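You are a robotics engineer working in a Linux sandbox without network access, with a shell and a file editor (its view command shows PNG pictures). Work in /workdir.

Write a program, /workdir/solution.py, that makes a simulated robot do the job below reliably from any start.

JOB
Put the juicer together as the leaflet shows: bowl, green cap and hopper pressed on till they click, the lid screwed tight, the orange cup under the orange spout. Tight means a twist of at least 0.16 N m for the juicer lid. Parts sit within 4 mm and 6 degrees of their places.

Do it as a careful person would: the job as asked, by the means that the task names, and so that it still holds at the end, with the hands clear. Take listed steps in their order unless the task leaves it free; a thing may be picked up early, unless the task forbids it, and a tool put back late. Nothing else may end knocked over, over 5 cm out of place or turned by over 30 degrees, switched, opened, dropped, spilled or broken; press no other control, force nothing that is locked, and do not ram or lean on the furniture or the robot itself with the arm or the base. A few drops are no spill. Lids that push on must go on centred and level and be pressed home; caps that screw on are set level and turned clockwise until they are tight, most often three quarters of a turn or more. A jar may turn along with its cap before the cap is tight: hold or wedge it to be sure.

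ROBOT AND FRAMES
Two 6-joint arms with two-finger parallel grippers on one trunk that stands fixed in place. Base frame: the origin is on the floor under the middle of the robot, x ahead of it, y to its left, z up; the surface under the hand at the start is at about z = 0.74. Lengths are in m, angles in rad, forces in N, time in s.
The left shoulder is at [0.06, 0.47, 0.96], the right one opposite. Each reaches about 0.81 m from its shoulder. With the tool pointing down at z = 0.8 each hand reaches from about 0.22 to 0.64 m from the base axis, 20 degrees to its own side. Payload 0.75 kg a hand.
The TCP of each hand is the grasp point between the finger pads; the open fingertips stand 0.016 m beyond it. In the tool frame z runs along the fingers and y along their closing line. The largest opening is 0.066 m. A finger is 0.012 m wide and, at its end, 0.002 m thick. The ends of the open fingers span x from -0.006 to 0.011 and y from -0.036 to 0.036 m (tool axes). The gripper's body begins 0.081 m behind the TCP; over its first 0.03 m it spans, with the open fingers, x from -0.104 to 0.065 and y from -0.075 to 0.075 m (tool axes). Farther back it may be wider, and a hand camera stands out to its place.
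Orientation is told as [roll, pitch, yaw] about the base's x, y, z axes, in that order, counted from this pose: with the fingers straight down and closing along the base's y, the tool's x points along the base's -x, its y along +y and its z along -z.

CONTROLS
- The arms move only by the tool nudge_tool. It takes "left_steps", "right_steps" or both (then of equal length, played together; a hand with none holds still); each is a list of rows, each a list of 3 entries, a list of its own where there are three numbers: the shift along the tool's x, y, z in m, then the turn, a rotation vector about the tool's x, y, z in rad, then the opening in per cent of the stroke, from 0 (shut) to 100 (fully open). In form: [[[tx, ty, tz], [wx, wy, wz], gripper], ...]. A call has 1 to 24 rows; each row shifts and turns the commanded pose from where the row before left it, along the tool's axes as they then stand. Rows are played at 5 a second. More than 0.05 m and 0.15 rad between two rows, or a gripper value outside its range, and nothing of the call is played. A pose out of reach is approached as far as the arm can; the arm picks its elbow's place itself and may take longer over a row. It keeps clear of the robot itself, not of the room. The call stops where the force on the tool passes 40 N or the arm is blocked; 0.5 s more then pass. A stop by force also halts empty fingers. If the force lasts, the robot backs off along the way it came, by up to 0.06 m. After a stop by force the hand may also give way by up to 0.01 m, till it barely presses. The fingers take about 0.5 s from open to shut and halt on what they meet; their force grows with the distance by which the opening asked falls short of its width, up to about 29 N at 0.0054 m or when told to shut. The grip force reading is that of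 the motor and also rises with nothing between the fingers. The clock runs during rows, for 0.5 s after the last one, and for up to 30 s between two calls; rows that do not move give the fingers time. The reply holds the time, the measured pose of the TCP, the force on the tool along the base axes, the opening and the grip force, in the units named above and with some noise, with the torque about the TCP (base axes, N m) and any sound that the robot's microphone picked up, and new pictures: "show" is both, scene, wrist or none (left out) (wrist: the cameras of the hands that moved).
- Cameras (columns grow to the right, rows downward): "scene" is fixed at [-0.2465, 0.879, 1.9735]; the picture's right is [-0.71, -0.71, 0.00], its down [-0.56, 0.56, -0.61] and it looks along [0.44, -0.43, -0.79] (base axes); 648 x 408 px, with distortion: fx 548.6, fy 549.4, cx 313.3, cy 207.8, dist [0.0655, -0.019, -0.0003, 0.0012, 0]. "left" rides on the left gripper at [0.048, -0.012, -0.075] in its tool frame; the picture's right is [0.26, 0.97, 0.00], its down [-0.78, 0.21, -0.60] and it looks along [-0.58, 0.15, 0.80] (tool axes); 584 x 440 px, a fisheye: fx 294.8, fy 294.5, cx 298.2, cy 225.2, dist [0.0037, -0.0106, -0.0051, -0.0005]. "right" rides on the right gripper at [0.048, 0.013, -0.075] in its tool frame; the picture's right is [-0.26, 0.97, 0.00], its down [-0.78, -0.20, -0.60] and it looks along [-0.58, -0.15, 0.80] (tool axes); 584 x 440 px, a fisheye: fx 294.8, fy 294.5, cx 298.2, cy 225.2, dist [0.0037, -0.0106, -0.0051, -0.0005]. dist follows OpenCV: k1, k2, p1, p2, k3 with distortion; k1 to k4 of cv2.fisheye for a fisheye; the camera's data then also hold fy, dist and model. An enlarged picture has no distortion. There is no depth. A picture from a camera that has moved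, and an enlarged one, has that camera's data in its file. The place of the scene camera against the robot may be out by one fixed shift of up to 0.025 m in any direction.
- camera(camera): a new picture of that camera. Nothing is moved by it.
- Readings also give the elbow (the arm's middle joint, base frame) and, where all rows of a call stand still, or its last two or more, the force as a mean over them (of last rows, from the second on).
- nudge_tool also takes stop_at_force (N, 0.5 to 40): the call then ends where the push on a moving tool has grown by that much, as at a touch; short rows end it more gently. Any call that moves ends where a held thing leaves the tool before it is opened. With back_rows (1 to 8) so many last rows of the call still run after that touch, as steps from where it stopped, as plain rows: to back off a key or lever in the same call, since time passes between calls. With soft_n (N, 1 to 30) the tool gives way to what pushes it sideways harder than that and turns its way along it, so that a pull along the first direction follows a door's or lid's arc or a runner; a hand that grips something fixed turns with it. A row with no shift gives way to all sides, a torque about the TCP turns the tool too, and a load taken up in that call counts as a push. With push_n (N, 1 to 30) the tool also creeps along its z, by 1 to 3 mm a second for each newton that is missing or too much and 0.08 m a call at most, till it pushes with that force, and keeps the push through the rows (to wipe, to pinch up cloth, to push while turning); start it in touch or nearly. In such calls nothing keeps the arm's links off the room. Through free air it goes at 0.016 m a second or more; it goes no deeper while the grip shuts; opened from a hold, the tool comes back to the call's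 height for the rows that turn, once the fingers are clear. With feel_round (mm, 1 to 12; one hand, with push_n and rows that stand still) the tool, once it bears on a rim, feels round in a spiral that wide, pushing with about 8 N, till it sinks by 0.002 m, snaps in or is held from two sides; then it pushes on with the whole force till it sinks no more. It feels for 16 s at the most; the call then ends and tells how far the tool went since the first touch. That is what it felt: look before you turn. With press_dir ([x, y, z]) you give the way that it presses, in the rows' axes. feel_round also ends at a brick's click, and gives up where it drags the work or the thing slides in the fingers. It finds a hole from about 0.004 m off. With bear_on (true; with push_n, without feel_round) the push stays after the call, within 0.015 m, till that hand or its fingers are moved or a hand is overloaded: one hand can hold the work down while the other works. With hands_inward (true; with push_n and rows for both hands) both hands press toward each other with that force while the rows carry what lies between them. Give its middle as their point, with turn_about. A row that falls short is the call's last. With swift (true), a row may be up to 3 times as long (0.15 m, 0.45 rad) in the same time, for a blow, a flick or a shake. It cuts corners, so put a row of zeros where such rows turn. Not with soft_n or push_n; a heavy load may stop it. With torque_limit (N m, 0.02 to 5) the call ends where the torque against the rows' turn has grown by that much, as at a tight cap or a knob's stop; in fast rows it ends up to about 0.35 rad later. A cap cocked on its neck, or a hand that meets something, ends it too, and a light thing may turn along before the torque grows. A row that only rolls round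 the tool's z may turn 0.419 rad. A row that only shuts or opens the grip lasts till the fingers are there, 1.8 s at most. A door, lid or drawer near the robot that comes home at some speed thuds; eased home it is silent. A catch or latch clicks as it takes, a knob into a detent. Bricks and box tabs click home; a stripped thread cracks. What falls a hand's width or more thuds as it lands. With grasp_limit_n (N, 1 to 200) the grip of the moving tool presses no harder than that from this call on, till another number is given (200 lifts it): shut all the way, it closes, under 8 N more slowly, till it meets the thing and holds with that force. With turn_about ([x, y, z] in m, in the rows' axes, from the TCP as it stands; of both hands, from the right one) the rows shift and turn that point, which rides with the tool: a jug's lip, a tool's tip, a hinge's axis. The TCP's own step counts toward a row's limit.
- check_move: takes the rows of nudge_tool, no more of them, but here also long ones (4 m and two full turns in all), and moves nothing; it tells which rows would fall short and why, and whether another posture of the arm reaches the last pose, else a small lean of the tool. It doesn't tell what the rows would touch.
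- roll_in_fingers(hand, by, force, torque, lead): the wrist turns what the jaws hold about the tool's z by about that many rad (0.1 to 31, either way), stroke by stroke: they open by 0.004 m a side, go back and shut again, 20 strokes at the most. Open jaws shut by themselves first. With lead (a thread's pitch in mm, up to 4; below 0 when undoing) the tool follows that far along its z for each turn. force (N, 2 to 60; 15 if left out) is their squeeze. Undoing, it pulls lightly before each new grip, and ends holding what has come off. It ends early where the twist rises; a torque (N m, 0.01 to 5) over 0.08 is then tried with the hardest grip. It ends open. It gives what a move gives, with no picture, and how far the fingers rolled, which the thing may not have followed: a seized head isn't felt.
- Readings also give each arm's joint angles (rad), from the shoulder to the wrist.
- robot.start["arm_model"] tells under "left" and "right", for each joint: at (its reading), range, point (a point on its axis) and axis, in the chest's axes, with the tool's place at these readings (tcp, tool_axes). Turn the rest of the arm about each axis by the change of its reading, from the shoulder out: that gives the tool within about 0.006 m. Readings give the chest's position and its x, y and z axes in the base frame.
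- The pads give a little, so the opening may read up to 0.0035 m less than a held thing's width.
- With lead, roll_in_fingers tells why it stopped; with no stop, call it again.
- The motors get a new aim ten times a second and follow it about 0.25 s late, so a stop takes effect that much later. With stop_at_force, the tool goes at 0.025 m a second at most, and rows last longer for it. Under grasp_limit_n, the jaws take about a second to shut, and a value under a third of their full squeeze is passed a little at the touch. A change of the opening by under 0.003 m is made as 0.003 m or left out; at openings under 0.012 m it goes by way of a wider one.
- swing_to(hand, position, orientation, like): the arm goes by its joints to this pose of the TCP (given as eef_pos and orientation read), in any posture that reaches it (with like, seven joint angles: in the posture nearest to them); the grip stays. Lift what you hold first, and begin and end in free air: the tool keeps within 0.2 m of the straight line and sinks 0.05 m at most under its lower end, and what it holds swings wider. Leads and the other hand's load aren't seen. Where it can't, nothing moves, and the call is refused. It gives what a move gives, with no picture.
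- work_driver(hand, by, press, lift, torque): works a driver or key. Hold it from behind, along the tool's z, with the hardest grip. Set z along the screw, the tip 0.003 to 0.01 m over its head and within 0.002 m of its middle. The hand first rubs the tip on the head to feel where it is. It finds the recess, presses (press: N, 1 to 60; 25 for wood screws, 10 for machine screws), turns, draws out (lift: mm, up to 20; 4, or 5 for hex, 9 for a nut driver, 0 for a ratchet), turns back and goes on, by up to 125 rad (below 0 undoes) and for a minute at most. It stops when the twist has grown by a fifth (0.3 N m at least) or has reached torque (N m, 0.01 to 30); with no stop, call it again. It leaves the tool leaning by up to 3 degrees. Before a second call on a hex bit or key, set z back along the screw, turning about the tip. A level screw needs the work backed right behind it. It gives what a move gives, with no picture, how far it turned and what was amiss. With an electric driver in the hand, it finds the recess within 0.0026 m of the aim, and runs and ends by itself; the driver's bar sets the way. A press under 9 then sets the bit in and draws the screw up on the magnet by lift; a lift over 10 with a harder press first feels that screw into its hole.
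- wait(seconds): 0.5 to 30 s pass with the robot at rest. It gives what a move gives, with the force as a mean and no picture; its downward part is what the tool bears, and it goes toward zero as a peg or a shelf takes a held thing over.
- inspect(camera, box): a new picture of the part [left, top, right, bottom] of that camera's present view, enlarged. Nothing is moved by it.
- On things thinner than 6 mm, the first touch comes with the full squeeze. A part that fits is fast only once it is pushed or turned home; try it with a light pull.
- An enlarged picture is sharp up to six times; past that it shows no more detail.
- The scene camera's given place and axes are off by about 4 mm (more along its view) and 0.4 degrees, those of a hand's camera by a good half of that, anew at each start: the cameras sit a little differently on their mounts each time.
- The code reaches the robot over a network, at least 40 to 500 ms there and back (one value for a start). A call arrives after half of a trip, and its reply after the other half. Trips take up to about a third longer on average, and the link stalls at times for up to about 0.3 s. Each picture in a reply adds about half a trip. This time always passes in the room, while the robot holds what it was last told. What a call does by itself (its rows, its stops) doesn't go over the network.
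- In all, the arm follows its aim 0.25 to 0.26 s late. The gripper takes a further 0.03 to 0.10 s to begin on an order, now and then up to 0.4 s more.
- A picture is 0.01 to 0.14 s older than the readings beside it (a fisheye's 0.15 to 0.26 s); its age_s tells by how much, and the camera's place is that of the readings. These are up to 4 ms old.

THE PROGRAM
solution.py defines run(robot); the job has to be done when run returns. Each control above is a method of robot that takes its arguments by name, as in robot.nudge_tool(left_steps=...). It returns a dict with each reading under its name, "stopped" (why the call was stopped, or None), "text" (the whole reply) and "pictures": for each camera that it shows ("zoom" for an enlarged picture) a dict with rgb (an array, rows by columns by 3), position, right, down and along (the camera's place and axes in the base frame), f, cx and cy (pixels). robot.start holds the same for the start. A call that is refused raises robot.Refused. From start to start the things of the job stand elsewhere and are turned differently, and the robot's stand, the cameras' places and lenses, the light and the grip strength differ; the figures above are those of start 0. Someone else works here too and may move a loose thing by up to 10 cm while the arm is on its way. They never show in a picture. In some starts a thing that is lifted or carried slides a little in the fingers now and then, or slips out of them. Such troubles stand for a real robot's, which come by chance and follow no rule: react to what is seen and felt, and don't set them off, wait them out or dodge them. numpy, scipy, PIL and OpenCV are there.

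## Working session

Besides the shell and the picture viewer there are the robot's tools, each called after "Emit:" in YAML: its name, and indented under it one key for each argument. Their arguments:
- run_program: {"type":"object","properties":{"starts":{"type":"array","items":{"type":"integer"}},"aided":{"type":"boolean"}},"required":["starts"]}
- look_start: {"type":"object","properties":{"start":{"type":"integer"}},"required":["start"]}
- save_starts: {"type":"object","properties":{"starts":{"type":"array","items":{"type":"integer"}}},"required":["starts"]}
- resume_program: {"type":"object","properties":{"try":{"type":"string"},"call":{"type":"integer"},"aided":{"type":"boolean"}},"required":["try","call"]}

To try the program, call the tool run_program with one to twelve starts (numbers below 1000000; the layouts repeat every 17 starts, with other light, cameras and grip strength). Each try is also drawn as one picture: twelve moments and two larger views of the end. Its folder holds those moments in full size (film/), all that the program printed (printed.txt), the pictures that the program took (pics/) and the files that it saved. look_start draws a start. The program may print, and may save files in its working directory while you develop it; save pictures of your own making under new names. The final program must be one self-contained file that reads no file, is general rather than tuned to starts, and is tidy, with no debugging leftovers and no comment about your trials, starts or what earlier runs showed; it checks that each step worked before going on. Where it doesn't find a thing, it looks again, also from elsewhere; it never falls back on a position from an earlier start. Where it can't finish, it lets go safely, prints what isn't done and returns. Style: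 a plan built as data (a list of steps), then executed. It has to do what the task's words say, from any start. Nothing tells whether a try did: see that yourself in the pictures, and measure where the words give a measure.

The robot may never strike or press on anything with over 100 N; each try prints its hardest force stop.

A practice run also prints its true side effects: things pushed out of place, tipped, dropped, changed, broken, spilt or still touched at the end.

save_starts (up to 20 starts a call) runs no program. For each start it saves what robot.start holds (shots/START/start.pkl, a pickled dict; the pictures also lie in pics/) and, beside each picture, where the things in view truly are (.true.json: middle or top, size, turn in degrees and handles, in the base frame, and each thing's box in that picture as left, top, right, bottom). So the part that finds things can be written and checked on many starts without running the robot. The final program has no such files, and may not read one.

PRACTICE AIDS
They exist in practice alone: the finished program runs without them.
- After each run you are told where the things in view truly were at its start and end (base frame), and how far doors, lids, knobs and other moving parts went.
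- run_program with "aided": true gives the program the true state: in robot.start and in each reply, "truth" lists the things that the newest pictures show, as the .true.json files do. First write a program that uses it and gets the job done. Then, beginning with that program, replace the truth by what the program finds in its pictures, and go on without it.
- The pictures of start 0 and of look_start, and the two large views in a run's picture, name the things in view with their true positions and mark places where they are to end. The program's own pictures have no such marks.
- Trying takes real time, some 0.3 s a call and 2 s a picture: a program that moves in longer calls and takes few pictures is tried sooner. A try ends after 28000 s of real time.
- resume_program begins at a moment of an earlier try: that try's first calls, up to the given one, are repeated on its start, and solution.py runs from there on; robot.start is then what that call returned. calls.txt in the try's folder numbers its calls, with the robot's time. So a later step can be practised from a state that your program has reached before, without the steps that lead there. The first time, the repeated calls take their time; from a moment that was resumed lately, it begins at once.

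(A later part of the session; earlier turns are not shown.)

```bash
cd /workdir/dev; wc -l *.py; cat stub.txt; cat geo.py parts.py
```

```text
    12 _a.py
   314 arm.py
    23 armerr.py
   195 bench.py
    64 bundle.py
    24 colours.py
    40 colours2.py
   124 dbg.py
    56 dl.py
     5 ed.py
    16 exp.py
    95 find.py
    20 fing.py
    35 fing2.py
    13 fmask.py
    19 fric.py
   233 geo.py
   307 job.py
    56 kin.py
     7 off.py
    49 parts.py
   164 plan.py
    21 rzmap.py
   110 shapefit.py
    41 shapes0.py
    29 shapes1.py
    15 side.py
    11 t_f.py
    14 t_find.py
    24 t_find2.py
    16 t_find3.py
    14 t_leaf.py
    14 t_press.py
   171 vis.py
  2351 total
import sys; sys.path.insert(0,'/workdir/dev')
import dbg
def run(robot): dbg.run(robot)
from collections import namedtuple
from functools import cached_property

import cv2
import numpy as np
from scipy.spatial import ConvexHull, cKDTree
from scipy.spatial.transform import Rotation

MM = 0.001
TABLE_Z = 0.74
UP = np.array([0.0, 0.0, 1.0])


# ------------------------------------------------------------------ geometry

def frame(p=(0, 0, 0), w=(0, 0, 0)):
    """A pose from a position and a rotation vector."""
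    T = np.eye(4)
    T[:3, :3] = Rotation.from_rotvec(w).as_matrix()
    T[:3, 3] = p
    return T


def turn(yaw):
    return frame(w=(0, 0, yaw))


def inv(T):
    out = np.eye(4)
    out[:3, :3] = T[:3, :3].T
    out[:3, 3] = -T[:3, :3].T @ T[:3, 3]
    return out


def apply(T, points):
    return np.asarray(points) @ T[:3, :3].T + T[:3, 3]


def rotvec(T):
    return Rotation.from_matrix(T[:3, :3]).as_rotvec()


def unit(v):
    return v / np.maximum(np.linalg.norm(v, axis=-1, keepdims=True), 1e-12)


def yaw_of(T):
    return np.arctan2(T[1, 0], T[0, 0])


# -------------------------------------------------------------------- solids

class Lathe:
    """A solid of revolution; its profile (r, z in mm) runs outward, up and back in."""

    def __init__(self, paint, profile, at=(0, 0), soft=()):
        self.paint = paint
        self.profile = np.array(profile, float) * MM
        self.at = np.array([at[0], at[1], 0]) * MM
        step = np.diff(self.profile, axis=0)
        self.length = np.linalg.norm(step, axis=1)
        self.along = unit(step)
        self.normal = self.along[:, ::-1] * (1, -1)
        self.radius = np.linalg.norm(self.at) + np.linalg.norm(self.profile, axis=1).max()
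        self.rims = [k for k, (r, _) in enumerate(self.profile) if r > 0 and k not in soft]

    def edges(self, eye, spacing):
        """Points on the rims and on the outline seen from the eye, with their tangents."""
        points, tangents = [], []
        for r, z in self.profile[self.rims]:
            a = np.linspace(0, 2 * np.pi, max(12, int(2 * np.pi * r / spacing)), endpoint=False)
            points.append(np.c_[r * np.cos(a), r * np.sin(a), np.full(len(a), z)])
            tangents.append(np.c_[-np.sin(a), np.cos(a), np.zeros(len(a))])
        e = eye - self.at
        for (r, z), (nr, nz), (dr, dz), length in zip(self.profile, self.normal, self.along, self.length):
            cos = (nr * r + nz * (z - e[2])) / (nr * np.hypot(e[0], e[1]) + 1e-12)
            if abs(cos) < 1 and length > spacing:
                s = np.arange(spacing / 2, length, spacing)
                for a in np.arctan2(e[1], e[0]) + np.array([-1, 1]) * np.arccos(cos):
                    t = np.array([dr * np.cos(a), dr * np.sin(a), dz])
                    points.append([r * np.cos(a), r * np.sin(a), z] + s[:, None] * t)
                    tangents.append(np.tile(t, (len(s), 1)))
        if not points:
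            return np.zeros((0, 3)), np.zeros((0, 3))
        return np.vstack(points) + self.at, np.vstack(tangents)

    def surface(self, spacing):
        points = []
        for start, along, length in zip(self.profile, self.along, self.length):
            n = max(1, round(length / spacing))
            for r, z in start + along * ((np.arange(n) + 0.5) * length / n)[:, None]:
                a = np.linspace(0, 2 * np.pi, max(3, int(2 * np.pi * r / spacing)), endpoint=False) + 97 * z / MM
                points.append(np.c_[r * np.cos(a), r * np.sin(a), np.full(len(a), z)])
        return np.vstack(points) + self.at

    def distance(self, points):
        """From each point to the surface; negative inside."""
        p = points - self.at
        d = np.c_[np.hypot(p[:, 0], p[:, 1]), p[:, 2]][:, None] - self.profile[:-1]
        s = np.clip((d * self.along).sum(2), 0, self.length)
        level = np.diff(self.profile[:, 1] > p[:, 2:], axis=1)
        walls = (level & ((d * self.normal).sum(2) * self.normal[:, 0] < 0)).sum(1)
        return np.linalg.norm(d - s[..., None] * self.along, axis=2).min(1) * (-1) ** walls

    def hit(self, eye, rays):
        """How far along each ray (in its own lengths) the solid is first met."""
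        e = eye - self.at
        nr, nz = self.normal.T
        u = (self.normal * self.profile[:-1]).sum(1) - nz * e[2]
        v = -nz * rays[:, 2:]
        a = nr ** 2 * (rays[:, :2] ** 2).sum(1, keepdims=True) - v * v
        b = nr ** 2 * (rays[:, :2] @ e[:2])[:, None] - u * v
        c = nr ** 2 * (e[:2] @ e[:2]) - u * u
        root = np.sqrt(np.maximum(b * b - a * c, 0))
        first = np.full(len(rays), np.inf)
        for sign in (-1, 1):
            t = (-b + sign * root) / np.where(a == 0, 1e-18, a)
            r = np.hypot(e[0] + t * rays[:, :1], e[1] + t * rays[:, 1:2]) - self.profile[:-1, 0]
            z = e[2] + t * rays[:, 2:] - self.profile[:-1, 1]
            s = r * self.along[:, 0] + z * self.along[:, 1]
            on = (t > 0) & (s >= 0) & (s <= self.length) & (np.abs(r * nr + z * nz) < 1e-6)
            first = np.minimum(first, np.where(on, t, np.inf).min(1))
        return first


class Hull:
    """The convex solid round some corner points (mm)."""

    def __init__(self, paint, corners):
        self.paint = paint
        self.corners = np.array(corners, float) * MM
        self.radius = np.linalg.norm(self.corners, axis=1).max()
        hull = ConvexHull(self.corners)
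        self.normals, self.offsets = hull.equations[:, :3], -hull.equations[:, 3]
        self.lines = sorted((*sorted(set(hull.simplices[i]) & set(hull.simplices[j])), i, j)
                            for i, others in enumerate(hull.neighbors) for j in others
                            if i < j and self.normals[i] @ self.normals[j] < 0.9999)

    def edges(self, eye, spacing):
        facing = self.normals @ eye > self.offsets
        points, tangents = [], []
        for a, b, i, j in self.lines:
            if facing[i] != facing[j] or (facing[i] and self.normals[i] @ self.normals[j] < 0.5):
                a, b = self.corners[[a, b]]
                n = max(1, round(np.linalg.norm(b - a) / spacing))
                points.append(a + (b - a) * ((np.arange(n) + 0.5) / n)[:, None])
                tangents.append(np.tile(unit(b - a), (n, 1)))
        return np.vstack(points), np.vstack(tangents)

    def surface(self, spacing):
        low, high = self.corners.min(0), self.corners.max(0)
        counts = np.maximum(2, np.round((high - low) / spacing)).astype(int)
        axes = [a + (b - a) * (np.arange(n) + 0.5) / n for a, b, n in zip(low, high, counts)]
        grid = np.stack(np.meshgrid(*axes), -1).reshape(-1, 3)
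        gap = self.offsets - grid @ self.normals.T
        face, depth = gap.argmin(1), gap.min(1)
        points = grid + self.normals[face] * depth[:, None]
        return points[(depth > -spacing / 3) & (depth < spacing) & (self.distance(points) < 1e-6)]

    def distance(self, points):
        return (points @ self.normals.T - self.offsets).max(1)

    def hit(self, eye, rays):
        rate = rays @ self.normals.T
        t = (self.offsets - self.normals @ eye) / np.where(rate == 0, 1e-18, rate)
        enter = np.where(rate < 0, t, -np.inf).max(1)
        leave = np.where(rate >= 0, t, np.inf).min(1)
        return np.where((enter < leave) & (leave > 0), enter, np.inf)


def box(paint, x, y, z, yaw=0.0):
    return Hull(paint, apply(turn(yaw), [(a, b, c) for a in x for b in y for c in z]))


def ring(paint, inner, outer, low, high, at=(0, 0)):
    return Lathe(paint, [(inner, low), (outer, low), (outer, high), (inner, high), (inner, low)], at, soft=(4,))


def plate(paint, half_x, half_y, radii, height):
    """A slab with rounded corners; radii are those at its +x and -x ends."""
    corners = []
    for k, (sx, sy) in enumerate([(1, 1), (-1, 1), (-1, -1), (1, -1)]):
        r = radii[sx < 0]
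        corners += [(sx * (half_x - r) + r * np.cos(a), sy * (half_y - r) + r * np.sin(a), z)
                    for a in np.linspace(k, k + 1, 5) * np.pi / 2 for z in (0, height)]
    return Hull(paint, corners)


def placed(things, T):
    """The things (solids, pose), carried from the frame T into its parent."""
    return [(solids, T @ pose) for solids, pose in things]


def clearness(eye, points, things, margin=0.0006):
    """How well each point is seen from the eye past the things (solids, pose): 1 freely, little through glass, or 0."""
    out = np.ones(len(points))
    limit = 1 - margin / np.linalg.norm(points - eye, axis=1)
    for solids, pose in things:
        back = inv(pose)
        e = apply(back, eye)
        rays = apply(back, points) - e
        passes = np.linalg.norm(np.cross(unit(rays), e), axis=1)
        for solid in solids:
            near = np.flatnonzero((passes < solid.radius) & (out > 0))
            out[near[solid.hit(e, rays[near]) < limit[near]]] *= 0.25 * (solid.paint == "glass")
    return out


def gap(points, things, far=0.04):
    """The least distance from the points to the things (solids, pose), told up to far."""
    least = far
    for solids, pose in things:
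        own = apply(inv(pose), points)
        away = np.linalg.norm(own, axis=1)
        for solid in solids:
            near = away < solid.radius + least
            if near.any():
                least = min(least, solid.distance(own[near]).min())
    return least


def skin(solids, spacing):
    return np.vstack([solid.surface(spacing) for solid in solids])


def finger(side):
    """One finger in the tool frame, with the jaws shut."""
    def section(z, x0, x1, y0, y1):
        return [(x, side * y, z) for x in (x0, x1) for y in (y0, y1)]
    tip, neck = section(15.2, -1, 8.4, 0, 2.5), section(-20, -13.2, 15.6, 3, 17)
    return [Hull("black", tip + neck),
            Hull("black", neck + section(-34, -19, 19, 4, 23) + section(-46, -25, 28, 4, 25)
                 + section(-57, -29, 29, 4, 25) + section(-80, -20, 22, 4, 25))]
from geo import *


# --------------------------------------------------------------------- parts
# Each part stands on z = 0 with its axis through the origin.

def cup(paint):
    return [Lathe(paint, [(0, 0), (26.5, 0), (30, 78), (27.4, 78), (24, 3), (0, 3)], soft=(4,))]


def cup_ring(x):
    return Lathe("steel", [(33.2, 11.5), (33.2, 18), (30.3, 18), (28.8, 15.5), (28.8, 11.5)], (x, 0), soft=(0, 4))


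def prong(side):
    return Hull("black", [(side * x, y, z) for y in (64.8, 72.6)
                          for x, z in ((5.2, 93), (11.9, 93), (5.2, 119), (11.9, 124.6), (8.9, 124.6))])


# In the order in which they are sought: the least mistakable first.
SHAPES = {
    "base": [plate("black", 157.6, 75.8, (59, 36.5), 11.5),
             Lathe("red", [(74.1, 11.5), (75.8, 86), (74, 95.2), (0, 95.2)], soft=(1,)),
             Lathe("black", [(64, 95.2), (64, 105), (61, 105), (59, 102.7), (59, 95.2)]),
             Lathe("steel", [(6.8, 95.2), (6.8, 122.8), (4.9, 125.3), (0, 125.3)], soft=(0,)),
             cup_ring(118.1), cup_ring(-118.1), prong(1), prong(-1)],
    "bowl": [Lathe("glass", [(9.3, 0), (57, 0), (58, 60), (55, 60), (55, 5.3), (8, 5.3)]),
             box("orange", (56.5, 113.4), (-10.2, 10.2), (13.2, 26.5)),
             Lathe("black", [(5.6, 26.5), (5.6, 35.5), (0, 35.5)], (92, 0)),
             box("black", (-107.5, -56.3), (-15.5, 15.5), (14, 32.2)),
             box("black", (-3.7, 3.7), (57.4, 81.2), (13.7, 43.2))],
    "lid": [ring("black", 59, 62.5, 0, 10),
            Lathe("glass", [(56, 10), (56, 43), (23, 56), (23, 105), (20, 105), (20, 56)], soft=(0,))],
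    "wiper": [ring("white", 44.3, 53.6, 0, 6.8), ring("white", 44.3, 50.1, 56, 70)],
    "strainer": [Lathe("black", [(0, 0), (24.8, 0), (24.8, 3), (0, 3)]),
                 Lathe("mesh", [(24.8, 3), (38.3, 72)], soft=(0, 1)),
                 Lathe("black", [(38.3, 72), (48.7, 72), (48.7, 85), (40.7, 85), (38.3, 72)], soft=(4,))],
    "hopper": [Lathe("red", [(24.5, 0), (27.3, 0), (27.3, 13), (47, 36), (44, 36), (26, 15), (19.5, 15),
                             (19.5, 12), (24.5, 12), (24.5, 0)], soft=(8, 9))],
    "juice cup": cup("orange"),
    "auger": [Lathe("brown", [(0, 0), (15.5, 0), (26.6, 57.6), (9.7, 70), (9.7, 91.8), (7.8, 94), (0, 94)])],
    "cap": [Lathe("green", [(0, 0), (11, 0), (11, 20), (9, 22), (0, 22)])],
    "pusher": [Lathe("grey", [(0, 0), (14, 0), (18, 3.5), (18, 45), (24, 45), (24, 49), (11, 49),
                              (13, 88), (10, 92), (0, 92)])],
    "pulp cup": cup("black"),
    "leaflet": [Hull("print", [(x, y + d, z) for x in (-210, 210) for y, z in ((-97, 4), (54, 264)) for d in (0, 2)])],
}
ROUND = set(SHAPES) - {"base", "bowl", "leaflet"}
SKINS = {name: skin(solids, 0.011) for name, solids in SHAPES.items()}
```

```bash
cd /workdir/dev; cat vis.py
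```

```text
from parts import *


# -------------------------------------------------------------------- vision

def adjoint(T):
    """Carries small motions (shift, turn) from the frame T into its parent."""
    R, p = T[:3, :3], T[:3, 3]
    return np.block([[R, np.cross(p, R.T).T], [np.zeros((3, 3)), R]])


def doubt(T, shift, tilt):
    """The covariance of a pose that is unsure by so much along and about its own axes."""
    A = adjoint(T) * np.r_[np.ones(3) * shift, np.ones(3) * tilt]
    return A @ A.T + 1e-12 * np.eye(6)


def carried(cov, T):
    """A covariance of small motions, carried from the frame T into its parent."""
    return adjoint(T) @ cov @ adjoint(T).T


def moved(T, twist):
    """The pose T after a small motion that is given in its parent frame."""
    own = adjoint(inv(T)) @ twist
    return T @ frame(own[:3], own[3:])


def difference(T, origin):
    """The small motion, in the parent frame, that takes origin to T."""
    own = inv(origin) @ T
    return adjoint(origin) @ np.r_[own[:3, 3], rotvec(own)]


def camera_pose(picture):
    u, _, v = np.linalg.svd(np.array([picture["right"], picture["down"], picture["along"]]).T)
    T = frame(picture["position"])
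    T[:3, :3] = u @ v
    return T


class View:
    """An undistorted picture, as brightness and two colour contrasts on a log scale."""

    def __init__(self, picture):
        self.pose = camera_pose(picture)
        self.f = picture["f"]
        self.centre = np.array([picture["cx"], picture["cy"]])
        self.rgb = picture["rgb"]
        rgb = cv2.GaussianBlur(self.rgb.astype(np.float32), (0, 0), 0.8)
        r, g, b = np.log(rgb + 0.2 * np.percentile(rgb, 75) + 3).transpose(2, 0, 1)
        self.colour = np.dstack([(r + g + b) / 3, 2 * (r - b), 2.5 * (g - (r + b) / 2)]).astype(np.float32)
        self.size = np.array(self.colour.shape[1::-1])

    def project(self, points):
        return points[..., :2] / np.maximum(points[..., 2:], 1e-3) * self.f + self.centre

    def shows(self, pixels):
        return ((pixels > 2) & (pixels < self.size - 3)).all(-1)

    @cached_property
    def edge_maps(self):
        """Edge strength in eight directions, at half size, for each width of blur."""
        small = cv2.GaussianBlur(self.colour, (0, 0), 0.9)[::2, ::2]
        gx, gy = (cv2.Sobel(small, -1, *d) / 8 for d in ((1, 0), (0, 1)))
        strength = [np.linalg.norm(gx * np.cos(a) + gy * np.sin(a), axis=2) for a in np.arange(8) * np.pi / 8]
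        maps = {blur: [] for blur in BLURS}
        for k in range(8):
            g = np.maximum(strength[k] - 1.5 * strength[k - 4], 0).astype(np.float32) ** 2
            g /= g + 0.025 ** 2
            for blur in BLURS:
                peak = cv2.GaussianBlur(g, (0, 0), blur / 2) - cv2.GaussianBlur(g, (0, 0), 4 + blur)
                maps[blur].append(np.pad(peak, 1))
        return {blur: np.array(m) for blur, m in maps.items()}

    def edges_across(self, pixels, normals, reach):
        """Offsets and strengths of the picture's edges along each normal."""
        d = np.arange(-reach - 1, reach + 1.01, 0.5)
        line = pixels[:, None] + normals[:, None] * d[:, None]
        colour = sum(cv2.remap(self.colour, (line + normals[:, None, ::-1] * (s, -s)).astype(np.float32), None,
                               cv2.INTER_LINEAR, borderMode=cv2.BORDER_REPLICATE) for s in (-1.3, 0, 1.3)) / 3
        g = np.linalg.norm(colour[:, 2:] - colour[:, :-2], axis=2)
        a, b, c = g[:, :-2], g[:, 1:-1], g[:, 2:]
        peak = (b > a) & (b >= c)
        offsets = d[2:-2] + 0.25 * peak * (a - c) / np.minimum(a - 2 * b + c, -1e-9)
        return offsets, peak * b ** 3 / (b ** 3 + 0.035 ** 3)


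BLURS = (7, 3.5, 1.8)
Fit = namedtuple("Fit", "pose cov score count")


def outline(view, things, T, blockers):
    """The visible edge points of things at the camera-frame pose T: pixels, normals, rates of change, clearness."""
    points, tangents = [], []
    things = placed(things, T)
    for solids, pose in things:
        spacing = max(4 * pose[2, 3] / view.f, 0.0006)
        for solid in solids:
            p, t = solid.edges(inv(pose)[:3, 3], spacing)
            points.append(apply(pose, p))
            tangents.append(t @ pose[:3, :3].T)
    points, tangents = np.vstack(points), np.vstack(tangents)
    keep = view.shows(view.project(points)) & (points[:, 2] > 0.02)
    clear = clearness(np.zeros(3), points[keep], things + list(blockers))
    points, tangents, clear = points[keep][clear > 0], tangents[keep][clear > 0], clear[clear > 0]
    pixels = view.project(points)
    normals = unit(view.project(points + 1e-4 * tangents) - pixels)[:, ::-1] * (1, -1)
    by_point = np.zeros((len(points), 2, 3))
    by_point[:, 0, 0] = by_point[:, 1, 1] = 1
    by_point[:, :, 2] = -points[:, :2] / points[:, 2:]
    by_point *= view.f / points[:, 2, None, None]
    return pixels, normals, np.concatenate([by_point, np.cross(points[:, None], by_point)], 2), clear


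def search(view, things, T, cov, blockers, keep=3):
    """A few likely poses within the doubt cov, found by a swarm that narrows step by step."""
    pixels, normals, rates, clear = outline(view, things, T, blockers)
    if len(pixels) < 20:
        return []
    rng = np.random.default_rng(0)
    some = np.argsort(rng.random(len(pixels)) / clear)[:220]
    pixels, normals, rates = pixels[some], normals[some], rates[some]
    root = np.linalg.cholesky(cov)
    _, spread, axes = np.linalg.svd(np.einsum("ni,nij->nj", normals, rates) @ root, full_matrices=False)
    spread, basis = spread / np.sqrt(len(pixels)) + 1e-9, root @ axes.T
    shifts = (rates @ basis).astype(np.float32).reshape(-1, 6) / 2
    bins = np.round(np.arctan2(normals[:, 1], normals[:, 0]) / (np.pi / 8)).astype(int) % 8
    swarm = rng.normal(size=(int(np.clip(3 * spread[0] * spread[1], 600, 12000)), 6)) * [1.4, 1.4, 1, 1, 1, 1]
    for blur in np.repeat([b for b in BLURS if b < 2 * spread[0] or b == BLURS[-1]], 3):
        maps = view.edge_maps[blur]
        at = ((swarm.astype(np.float32) @ shifts.T).reshape(len(swarm), -1, 2) + (pixels / 2 + 1.5)).astype(int)
        score = maps[bins, at[..., 1].clip(0, maps.shape[1] - 1), at[..., 0].clip(0, maps.shape[2] - 1)].mean(1)
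        order = np.argsort(-score * np.exp(-0.008 * (swarm ** 2).sum(1)))[:400]
        best = swarm[order]
        apart = np.linalg.norm((best[:, None] - best) * spread, axis=2)
        best = best[np.tril(apart < 1.5 * blur, -1).sum(1) < 6][:60]
        jitter = np.minimum(0.6 * blur / spread, 0.6) * rng.normal(size=(20, len(best), 6))
        swarm = np.vstack([best, (best + jitter).reshape(-1, 6)])
    picked = []
    for z in best:
        if len(picked) < keep and all(np.linalg.norm((z - other) * spread) > 2.5 for other in picked):
            picked.append(z)
    return [moved(T, basis @ z) for z in picked]


def refine(view, things, T, prior, cov, blockers):
    """Draws the outline on to the nearest edges of the picture."""
    firm = np.linalg.inv(cov)
    for widths in ((3, 2.5, 2, 1.5), (1.5, 1.2, 1, 1, 0.9, 0.9)):
        pixels, normals, rates, clear = outline(view, things, T, blockers)
        if len(pixels) < 20:
            return Fit(prior, cov, 0.0, 0)
        J = np.einsum("ni,nij->nj", normals, rates)
        offsets, strengths = view.edges_across(pixels, normals, int(3 * widths[0]))
        away, twist = difference(T, prior), np.zeros(6)
        for width in widths:
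            pull = strengths * np.exp(-0.5 * ((offsets - (J @ twist)[:, None]) / width) ** 2)
            total = pull.sum(1) + 1e-9
            weight = total / (total + 0.25) * min(0.5, 100 / len(J))
            information = J.T @ (J * weight[:, None]) + firm
            twist = np.linalg.solve(information, J.T @ (weight * (pull * offsets).sum(1) / total) - firm @ away)
        T = moved(T, twist)
    away = difference(T, prior)
    return Fit(T, np.linalg.inv(information), np.average(pull.max(1), weights=clear) - 0.002 * away @ firm @ away, len(J))


def fit(view, things, prior, cov, blockers=()):
    """The camera-frame pose at which the things' edges best match the picture."""
    fits = [refine(view, things, T, prior, cov, blockers) for T in search(view, things, prior, cov, blockers)]
    return max(fits, key=lambda f: f.score, default=Fit(prior, cov, 0.0, 0))
```

```bash
cd /workdir/dev; cat find.py
```

```text
from vis import *


# ------------------------------------------------------------ finding by colour

# Brightness and two colour contrasts of each paint against the table's wood, and how much they vary.
PAINTS = {
    "wood": ((0.1, 0, 0), (0.25, 0.07, 0.025)),
    "black": ((-0.85, -0.15, -0.03), (0.35, 0.2, 0.045)),
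    "brown": ((-0.46, 0.32, 0), (0.3, 0.17, 0.05)),
    "glass": ((-0.04, -0.24, -0.01), (0.2, 0.09, 0.025)),
    "green": ((-0.28, 0.03, 0.48), (0.35, 0.22, 0.16)),
    "grey": ((-0.05, -0.43, -0.05), (0.28, 0.12, 0.025)),
    "mesh": ((-0.4, -0.3, -0.03), (0.27, 0.17, 0.035)),
    "orange": ((-0.4, 1.0, 0.12), (0.35, 0.32, 0.11)),
    "red": ((-0.45, 0.5, -0.35), (0.3, 0.3, 0.11)),
    "white": ((0.48, -0.38, -0.04), (0.25, 0.11, 0.025)),
}
WORK_AREA = np.array([(0.16, -0.52), (0.88, 1.0)])


def table_grid(low, high, step):
    x, y = np.meshgrid(np.arange(low[0], high[0], step), np.arange(low[1], high[1], step))
    return np.c_[x.ravel(), y.ravel(), np.full(x.size, TABLE_Z)]


def paint_maps(view, camera):
    """For each paint, how much each pixel looks like it; the maps have a blank border."""
    rgb = cv2.GaussianBlur(view.rgb.astype(np.float32), (0, 0), 0.7)
    pixels = view.project(apply(inv(camera), table_grid((0.26, -0.35), (0.66, 0.85), 0.01)))
    table = rgb[tuple(pixels[view.shows(pixels)].astype(int).T[::-1])]
    table = table[table[:, 0] > 1.25 * table[:, 2]]
    wood = np.median(table if len(table) else rgb.reshape(-1, 3), axis=0) + 1
    r, g, b = np.log(rgb / wood + 0.15).transpose(2, 0, 1)
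    colour = np.dstack([(r + g + b) / 3, r - b, g - (r + b) / 2])
    like = {paint: (1 + (((colour - mean) / spread) ** 2).sum(2) / 5) ** -4.0 for paint, (mean, spread) in PAINTS.items()}
    maps = {paint: m / (m + like["wood"] + 0.03) for paint, m in like.items()}
    detail = np.abs(colour[..., 0] - cv2.GaussianBlur(colour[..., 0], (0, 0), 2))
    maps["print"] = (np.minimum(cv2.GaussianBlur(detail, (0, 0), 4) / 0.08, 1)
                     * np.minimum(cv2.GaussianBlur(maps["white"] + maps["grey"], (0, 0), 4) / 0.3, 1))
    return {paint: np.pad(m, 1).astype(np.float32) for paint, m in maps.items()}


def erase(view, camera, maps, things):
    """Blanks the maps where these things are seen, so that nothing else is sought there."""
    for solids, pose in placed(things, inv(camera)):
        for solid in solids:
            points = apply(pose, solid.edges(inv(pose)[:3, 3], 0.008)[0])
            pixels = view.project(points[points[:, 2] > 0.02]).clip(-9999, 9999).astype(np.int32) + 1
            for m in maps.values() if len(pixels) else []:
                cv2.fillConvexPoly(m, cv2.convexHull(pixels), 0)


def colour_template(things, eye, count=26):
    """Points spread over the things as seen from the eye, by paint, and points just outside their outline."""
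    points = np.vstack([apply(pose, skin(solids, 0.02)) for solids, pose in things])
    middle = (points.max(0) + points.min(0)) / 2
    across = np.linalg.svd((middle - eye)[None])[2][1:]
    reach = np.abs((points - middle) @ across.T).max(0) * 1.3 + 0.006
    rays = middle + np.stack(np.meshgrid(*np.linspace(-reach, reach, count).T), -1).reshape(-1, 2) @ across - eye
    depths = np.array([solid.hit(apply(inv(pose), eye), rays @ pose[:3, :3]) for solids, pose in things for solid in solids])
    inside = np.isfinite(depths.min(0))
    paints = np.array([solid.paint for solids, _ in things for solid in solids])[depths.argmin(0)]
    points = eye + rays * np.where(inside, depths.min(0), 1)[:, None]
    rim = cv2.dilate(inside.reshape(count, count).astype(np.uint8), np.ones((5, 5), np.uint8)).ravel() > inside
    return {paint: points[inside & (paints == paint)] for paint in sorted(set(paints[inside]) - {"steel"})}, points[rim]


def colour_scores(view, camera, maps, things, shifts):
    """How well the colours suit the things after each of some short shifts along the table."""
    def pixels(points):
        return view.project(apply(inv(camera), points))

    def share(paint, points):
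        at = (pixels(points[::1 + len(points) // 60]) + offsets[:, None] + 1.5).astype(int)
        return maps[paint][at[..., 1].clip(0, view.size[1] + 1), at[..., 0].clip(0, view.size[0] + 1)].mean(1)
    inside, rim = colour_template(things, camera[:3, 3])
    offsets = pixels(rim.mean(0) + shifts) - pixels(rim.mean(0))
    weights = {paint: np.sqrt(len(points)) for paint, points in inside.items()}
    total = sum(weights[paint] * share(paint, points) * (1 - share(paint, rim)) for paint, points in inside.items())
    return total / sum(weights.values())


def likely_places(view, camera, maps, things, stances):
    """Poses on the table, in any of the stances, at which the things suit the colours: the best first, with scores."""
    step = np.clip(max(solid.radius for solid in things[0][0]) / 12, 0.004, 0.012)
    cell, found = 0.22 * (camera[2, 3] - TABLE_Z), []
    for corner in table_grid(*WORK_AREA, cell):
        places = table_grid(corner[:2], np.minimum(corner[:2] + cell, WORK_AREA[1]), step)
        places = places[view.shows(view.project(apply(inv(camera), places)))]
        for stance in stances if len(places) else []:
            middle = places.mean(0)
            scores = colour_scores(view, camera, maps, placed(things, frame(middle) @ stance), places - middle)
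            found += [(scores[k], frame(places[k]) @ stance) for k in np.argsort(-scores)[:40:3]]
    return sorted(found, key=lambda item: -item[0])
```

```bash
cd /workdir/dev; cat kin.py arm.py
```

```text
from find import *


# ---------------------------------------------------------------- kinematics

DOWN = frame(w=(0, np.pi, 0))


def read_pose(reply, hand):
    T = frame(reply[hand + "_eef_pos"])
    T[:3, :3] = Rotation.from_euler("xyz", reply[hand + "_orientation"]).as_matrix()
    return T @ DOWN


class Linkage:
    """Waist, shoulder, elbow and a three-axis wrist; angles are counted alike on both arms."""

    def __init__(self, start, hand):
        model = start["arm_model"][hand]
        point, at = np.array(model["point"]), model["at"]
        self.shoulder = start["chest position"] + point[1]
        self.upper = np.linalg.norm(point[3] - point[1])
        self.fore = np.linalg.norm(point[5] - point[3])
        self.hand = np.linalg.norm(model["tcp"] - point[5])
        self.crank = np.arccos((point[3, 2] - point[1, 2]) / self.upper) - at[1]
        self.limits = np.delete(model["range"], 2, 0)

    def links(self, q):
        """The poses of the upper arm, the forearm and the tool, each with its z along its length."""
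        upper = frame(self.shoulder, (0, 0, q[0])) @ frame(w=(0, q[1] + self.crank, 0))
        fore = upper @ frame((0, 0, self.upper), (0, q[2] - self.crank, 0))
        wrist = fore @ frame((0, 0, self.fore), (0, 0, q[3])) @ frame(w=(0, q[4], 0))
        return upper, fore, wrist @ frame((0, 0, self.hand), (0, 0, q[5]))

    def pose(self, q):
        return self.links(q)[2]

    def angles(self, T):
        """The joint angles for a tool pose; the arm is stretched toward one that is out of reach."""
        x, y, z = T[:3, 3] - self.hand * T[:3, 2] - self.shoulder
        span = np.clip(np.sqrt(x * x + y * y + z * z), 0.05, self.upper + self.fore - 1e-4)
        line = np.arctan2(np.hypot(x, y), z)
        up, fore = (np.arccos((a * a + span * span - b * b) / (2 * a * span))
                    for a, b in ((self.upper, self.fore), (self.fore, self.upper)))
        waist, shoulder = np.arctan2(y, x), line - up - self.crank
        R = (turn(waist) @ frame(w=(0, line + fore, 0)))[:3, :3].T @ T[:3, :3]
        return np.array([waist, shoulder, line + fore - shoulder, np.arctan2(R[1, 2], R[0, 2]),
                         np.arccos(np.clip(R[2, 2], -1, 1)), np.arctan2(R[2, 1], -R[2, 0])])

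    def strain(self, q):
        """Near zero in an easy posture, infinite in one too close to the end of the arm's reach."""
        room = np.r_[np.minimum(q - self.limits[:, 0], self.limits[:, 1] - q).min() - 0.08,
                     q[2] - self.crank - 0.38, q[4] - 0.3]
        if room.min() <= 0:
            return np.inf
        return (np.maximum(1 - room / 0.35, 0) ** 2).sum() + 0.03 * q[5] ** 2 + 0.1 * q[3] ** 2
from kin import *


# ----------------------------------------------------------------------- arms

STROKE = 0.066
GOOD = 0.3
FINGERS = {side: finger(side) for side in (-1, 1)}
FINGER_SKINS = {side: np.vstack([skin(solids, 0.009), solids[0].corners]) for side, solids in FINGERS.items()}
HAND = [box("black", (-20, 20), (-77, 77), (-101, -75)), box("black", (-105, -20), (-25, 25), (-140, -92)),
        box("black", (20, 70), (-32, 32), (-100, -72))]
HAND_SKIN = np.vstack([np.vstack([solid.surface(0.016), solid.corners]) for solid in HAND])
WRIST = [Lathe("black", [(0, -240), (55, -240), (55, -100), (0, -100)])]
LIMB = [Lathe("black", [(0, -45), (60, -45), (60, 350), (0, 350)])]

# How far each joint's command has to lead before the joint follows (rad), and the arm's stiffness (N/m).
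FRICTION = np.array([0.002, 0.015, 0.007, 0.0022, 0.0035, 0.0026])
STIFFNESS = 2200


class Trouble(Exception):
    """A step did not go as it should."""


class Link:
    """The robot's calls; it keeps count of the catches that were heard to take and to let go."""

    def __init__(self, robot):
        self.robot, self.start = robot, robot.start
        self.clicks = 0

    def call(self, control, **arguments):
        try:
            reply = getattr(self.robot, control)(**arguments)
        except self.robot.Refused as refusal:
            raise Trouble("%s was refused: %s" % (control, refusal))
        heard = str(reply.get("heard"))
        self.clicks += heard.count("snap") - heard.count("pop")
        return reply


def hand_skin(opening):
    return np.vstack([HAND_SKIN] + [points + (0, side * opening / 2, 0) for side, points in FINGER_SKINS.items()])


def between(a, b, step, swing):
    """Poses along the straight way from a (left out) to b."""
    w = rotvec(inv(a) @ b)
    n = max(1, int(np.ceil(max(np.linalg.norm(b[:3, 3] - a[:3, 3]) / step, np.linalg.norm(w) / swing))))
    return [frame((b[:3, 3] - a[:3, 3]) * s) @ a @ frame(w=w * s) for s in np.arange(1, n + 1) / n]


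def raised(T, height):
    return frame(UP * height) @ T


def backed(T, distance):
    return T @ frame((0, 0, -distance))


def enlarge(link, camera, points, least):
    """An enlarged picture of the points, which are given in the camera's frame."""
    lens = link.start["pictures"][camera]
    size = np.array(lens["rgb"].shape[1::-1])
    angle = np.arctan2(np.hypot(points[:, 0], points[:, 1]), points[:, 2])
    if lens["model"] == "fisheye":
        radius, low, high = angle, size / 2 - 215, size / 2 + 215
    else:
        slope = np.tan(np.minimum(angle, 0.9))
        radius, low, high = slope * (1 + lens["dist"][0] * slope ** 2), np.zeros(2), size
    pixels = unit(points[:, :2]) * radius[:, None] * lens["f"] + (lens["cx"], lens["cy"])
    middle, half = (pixels.max(0) + pixels.min(0)) / 2, np.maximum(np.ptp(pixels, axis=0), least) / 2
    corners = np.r_[np.clip(middle - half, low, high - least), np.clip(middle + half, low + least, high)]
    return View(link.call("inspect", camera=camera, box=corners.astype(int).tolist())["pictures"]["zoom"])


class Scene:
    """The fixed camera."""

    def __init__(self, link):
        self.link = link
        self.camera = camera_pose(link.start["pictures"]["scene"])
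        self.slack = 0.015

    @property
    def unsure(self):
        return doubt(self.camera, (0.001, 0.001, self.slack), 0.002)

    def correct(self, camera):
        self.camera, self.slack = camera, 0.003

    def look(self, points):
        return enlarge(self.link, "scene", apply(inv(self.camera), points), 70)

    def blockers(self):
        return []


class Arm:
    """One arm: where its tool truly is, what its camera sees, and moves that allow for its soft joints."""

    def __init__(self, link, hand):
        self.link, self.hand, self.reply = link, hand, link.start
        self.linkage = Linkage(link.start, hand)
        self.mount = inv(read_pose(link.start, hand)) @ camera_pose(link.start["pictures"][hand])
        self.calibrated = False
        self.opening = STROKE
        self.lead, self.heading = np.zeros(6), np.zeros(6)
        self.shift, self.skew, self.fixed_at = np.zeros(3), np.eye(3), None
        self.load, self.hold = None, None

    # Where the tool is.

    @property
    def angles(self):
        mirror = -1 if self.hand == "left" else 1
        read = np.delete(self.reply[self.hand + "_joint angles"], 2) * [mirror, 1, 1, mirror, 1, mirror]
        exact = self.linkage.angles(read_pose(self.reply, self.hand))
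        return exact if np.abs(exact - read).max() < 0.02 else read

    @property
    def pose(self):
        return self.true(read_pose(self.reply, self.hand))

    @property
    def camera(self):
        return self.pose @ self.mount

    @property
    def width(self):
        return self.reply[self.hand + "_gripper_width"]

    @property
    def unsure(self):
        """The doubt about the tool's pose, which grows with the way since a picture last fixed it."""
        way = 3 if self.fixed_at is None else min(np.linalg.norm(self.angles - self.fixed_at), 1.3)
        return doubt(backed(self.pose, 0.03), min(0.0015 + 0.003 * way, 0.007), 0.006 + 0.018 * way)

    def waist(self, read):
        x, y, _ = backed(read, self.linkage.hand)[:3, 3] - self.linkage.shoulder
        return turn(np.arctan2(y, x))[:3, :3]

    def true(self, read):
        """The tool's pose for a pose that is read; the error of the readings swings round with the waist."""
        R = self.waist(read)
        T = frame(R @ self.shift) @ read
        T[:3, :3] = R @ self.skew @ R.T @ T[:3, :3]
        return T

    def solve(self, T):
        """The joint readings at which the tool truly has the pose T."""
        read = T
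        for _ in range(3):
            R = self.waist(read)
            read = frame(-R @ self.shift) @ T
            read[:3, :3] = R @ self.skew.T @ R.T @ T[:3, :3]
        return self.linkage.angles(read)

    def correct(self, camera):
        """Learns the error of the readings from the true pose of the hand's camera."""
        T, read = camera @ inv(self.mount), read_pose(self.reply, self.hand)
        R = self.waist(read)
        self.shift, self.skew = R.T @ (T[:3, 3] - read[:3, 3]), R.T @ T[:3, :3] @ read[:3, :3].T @ R
        self.fixed_at = self.angles

    # What its camera sees.

    def look(self, points):
        return enlarge(self.link, self.hand, apply(inv(self.camera), points), 100)

    def fingers(self):
        return [(solids, frame((0, side * self.width / 2, 0))) for side, solids in FINGERS.items()]

    def blockers(self):
        """The fingers and their load, in the camera's frame."""
        return placed(self.fingers() + ([(SHAPES[self.load], self.hold)] if self.load else []), inv(self.mount))

    def calibrate(self):
        """Finds the camera's true place on the hand from where it sees the empty fingertips."""
        tips = [(solids[:1], pose) for solids, pose in self.fingers()]
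        view = self.look(apply(self.pose, [(x, side * (self.width / 2 + 0.014), z) for side in (-1, 1)
                                           for x, z in ((0.016, 0.02), (-0.012, -0.008))]))
        found = fit(view, tips, inv(self.mount), doubt(np.eye(4), 0.0025, 0.002))
        if found.score > 0.4:
            self.mount, self.calibrated = inv(found.pose), True

    def check_hold(self, shift=0.002, tilt=0.05):
        """Finds how the load lies in the fingers; tells whether it was seen there."""
        eye, skin_points = inv(self.mount), apply(self.hold, SKINS[self.load])
        spread = 0.004 + 2 * shift
        view = self.look(apply(self.pose, np.vstack([skin_points + (x, x, 0) for x in (-spread, spread)])))
        cov = doubt(eye @ frame((0, 0, 0.01)), shift, tilt)
        found = fit(view, [(SHAPES[self.load], np.eye(4))], eye @ self.hold, cov, placed(self.fingers(), eye))
        if found.score >= GOOD:
            self.hold = self.mount @ found.pose
        return found.score >= GOOD

    # How it moves.

    def body(self, opening):
        """Points on the hand and on its load, in the tool's frame."""
        return np.vstack([hand_skin(opening)] + ([apply(self.hold, SKINS[self.load])] if self.load else []))

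    def solids(self, q):
        """The whole arm at the joint readings q, as things."""
        upper, fore, tool = self.linkage.links(q)
        return [(LIMB, upper), (LIMB, fore), (WRIST + HAND, tool)] + placed(self.fingers(), tool)

    def clearance(self, q, things, body):
        """The least distance from the arm at q, with the points body on its tool, to the things."""
        _, fore, tool = self.linkage.links(q)
        spine = np.vstack([np.linspace(fore[:3, 3], fore[:3, 3] + self.linkage.fore * fore[:3, 2], 7),
                           apply(tool, (0, 0, -0.15))])
        return min(gap(apply(self.true(tool), body), things), gap(spine, things, 0.09) - 0.05)

    def row(self, step=np.eye(4)):
        return [step[:3, 3].tolist(), rotvec(step).tolist(), round(100 * self.opening / STROKE, 1)]

    def nudge(self, rows, **options):
        """Plays the rows; tells why they were stopped, if they were."""
        self.reply = self.link.call("nudge_tool", **{self.hand + "_steps": rows}, **options)
        return self.reply["stopped"]

    def play(self, path, step, **options):
        """Runs through a list of joint readings, each command leading by the joint's friction."""
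        start = at = self.angles
        aim, heading = start + self.lead, self.heading
        last, rows = self.linkage.pose(aim), []
        for q in path:
            moves = np.abs(q - at) > 0.0009
            heading = np.where(moves, np.sign(q - at), heading)
            aim, at = np.where(moves, q + heading * FRICTION, aim), np.where(moves, q, at)
            for T in between(last, self.linkage.pose(aim), step, 0.145):
                rows.append(self.row(inv(last) @ T))
                last = T
        rows.append(self.row())
        for chunk in np.array_split(np.arange(len(rows)), -(-len(rows) // 24)):
            if self.nudge([rows[k] for k in chunk], **options):
                self.lead, self.heading = np.zeros(6), np.zeros(6)
                raise Trouble("the %s arm was stopped: %s" % (self.hand, self.reply["stopped"]))
        now = self.angles
        went = (np.abs(now - start) > 0.002) & (np.abs(aim - now) > 0.3 * FRICTION) | (np.abs(at - start) > 0.1)
        self.lead = np.where(went, heading * FRICTION, np.clip(aim - now, -2 * FRICTION, 2 * FRICTION))
        self.heading = heading

    def straight(self, a, b, step):
        return [self.solve(T) for T in between(a, b, step, 0.1)]

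    def line(self, T, step=0.02, **options):
        self.play(self.straight(self.pose, T, step), 1.5 * step, **options)

    def settle(self, T, within=0.0007):
        """Moves the tool to T and corrects what friction leaves over."""
        for _ in range(4):
            self.line(T)
            if np.linalg.norm((self.pose[:3, 3] - T[:3, 3]) * (1, 1, 0.3)) < within:
                break

    def sweep(self, a, b):
        """Joint readings at even steps along the straight joint move from a (left out) to b."""
        poses = [self.linkage.pose(q) for q in np.linspace(a, b, 7)]
        steps = [inv(P) @ Q for P, Q in zip(poses, poses[1:])]
        n = int(6 * max(max(np.linalg.norm(S[:3, 3]) / 0.04, np.linalg.norm(rotvec(S)) / 0.13) for S in steps)) + 1
        return list(np.linspace(a, b, n + 1)[1:])

    def above(self, q, height):
        """Joint readings on the way up from q until the tool is at that height, drawn in as far as reach demands."""
        T, path = self.linkage.pose(q), [q]
        inward = -0.01 * np.array([np.cos(q[0]), np.sin(q[0]), 0])
        while T[2, 3] < height - 0.003:
            T = raised(T, min(height - T[2, 3], 0.035))
            for _ in range(8):
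                higher = self.linkage.angles(T)
                if self.linkage.strain(np.r_[higher[:5], 0]) < np.inf and np.abs(higher - path[-1]).max() < 1:
                    break
                T = frame(inward) @ T
            else:
                break
            path.append(higher)
        return path

    def travel(self, goal, things, floor):
        """Goes to the joint readings goal: up, across with hand and load over the height floor, and down."""
        here, body = self.angles, self.body(max(self.opening, self.width))
        ends = [self.linkage.pose(q) for q in (here, goal)]
        wanted = 0.8 * min(self.clearance(q, things, body) for q in (here, goal)) - 0.001
        hang = max(T[2, 3] - apply(T, body)[:, 2].min() for T in ends)
        heights = [0] * int(np.linalg.norm(ends[0][:2, 3] - ends[1][:2, 3]) < 0.05)
        ways = []
        for height in heights + list(floor + hang + np.arange(0, 0.3, 0.04)):
            up, down = self.above(here, height), self.above(goal, height)
            path = up[1:] + self.sweep(up[-1], down[-1]) + down[-2::-1]
            ways.append((min(self.clearance(q, things, body) for q in path), path))
            if ways[-1][0] >= wanted:
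                break
        room, path = max(ways, key=lambda way: way[0])
        if room < min(wanted, 0.006):
            raise Trouble("there is no free way for the %s arm" % self.hand)
        self.play(path, 0.049)

    def push(self, force, rows, **options):
        """Creeps straight down until the tool presses with that force."""
        stopped = self.nudge([self.row()] * rows, push_n=force, press_dir=(-self.pose[2, :3]).tolist(), **options)
        self.take_up_strain()
        return stopped

    def take_up_strain(self):
        """Notes that the command lies beyond the tool by as much as the tool presses down."""
        depth = max(self.reply[self.hand + "_wrist_force"][2] - 3, 0) / STIFFNESS
        self.lead = self.heading * FRICTION + self.solve(raised(self.pose, -depth)) - self.solve(self.pose)

    def grip(self, opening, **options):
        self.opening = opening
        self.nudge([self.row()] * 2, **options)
```

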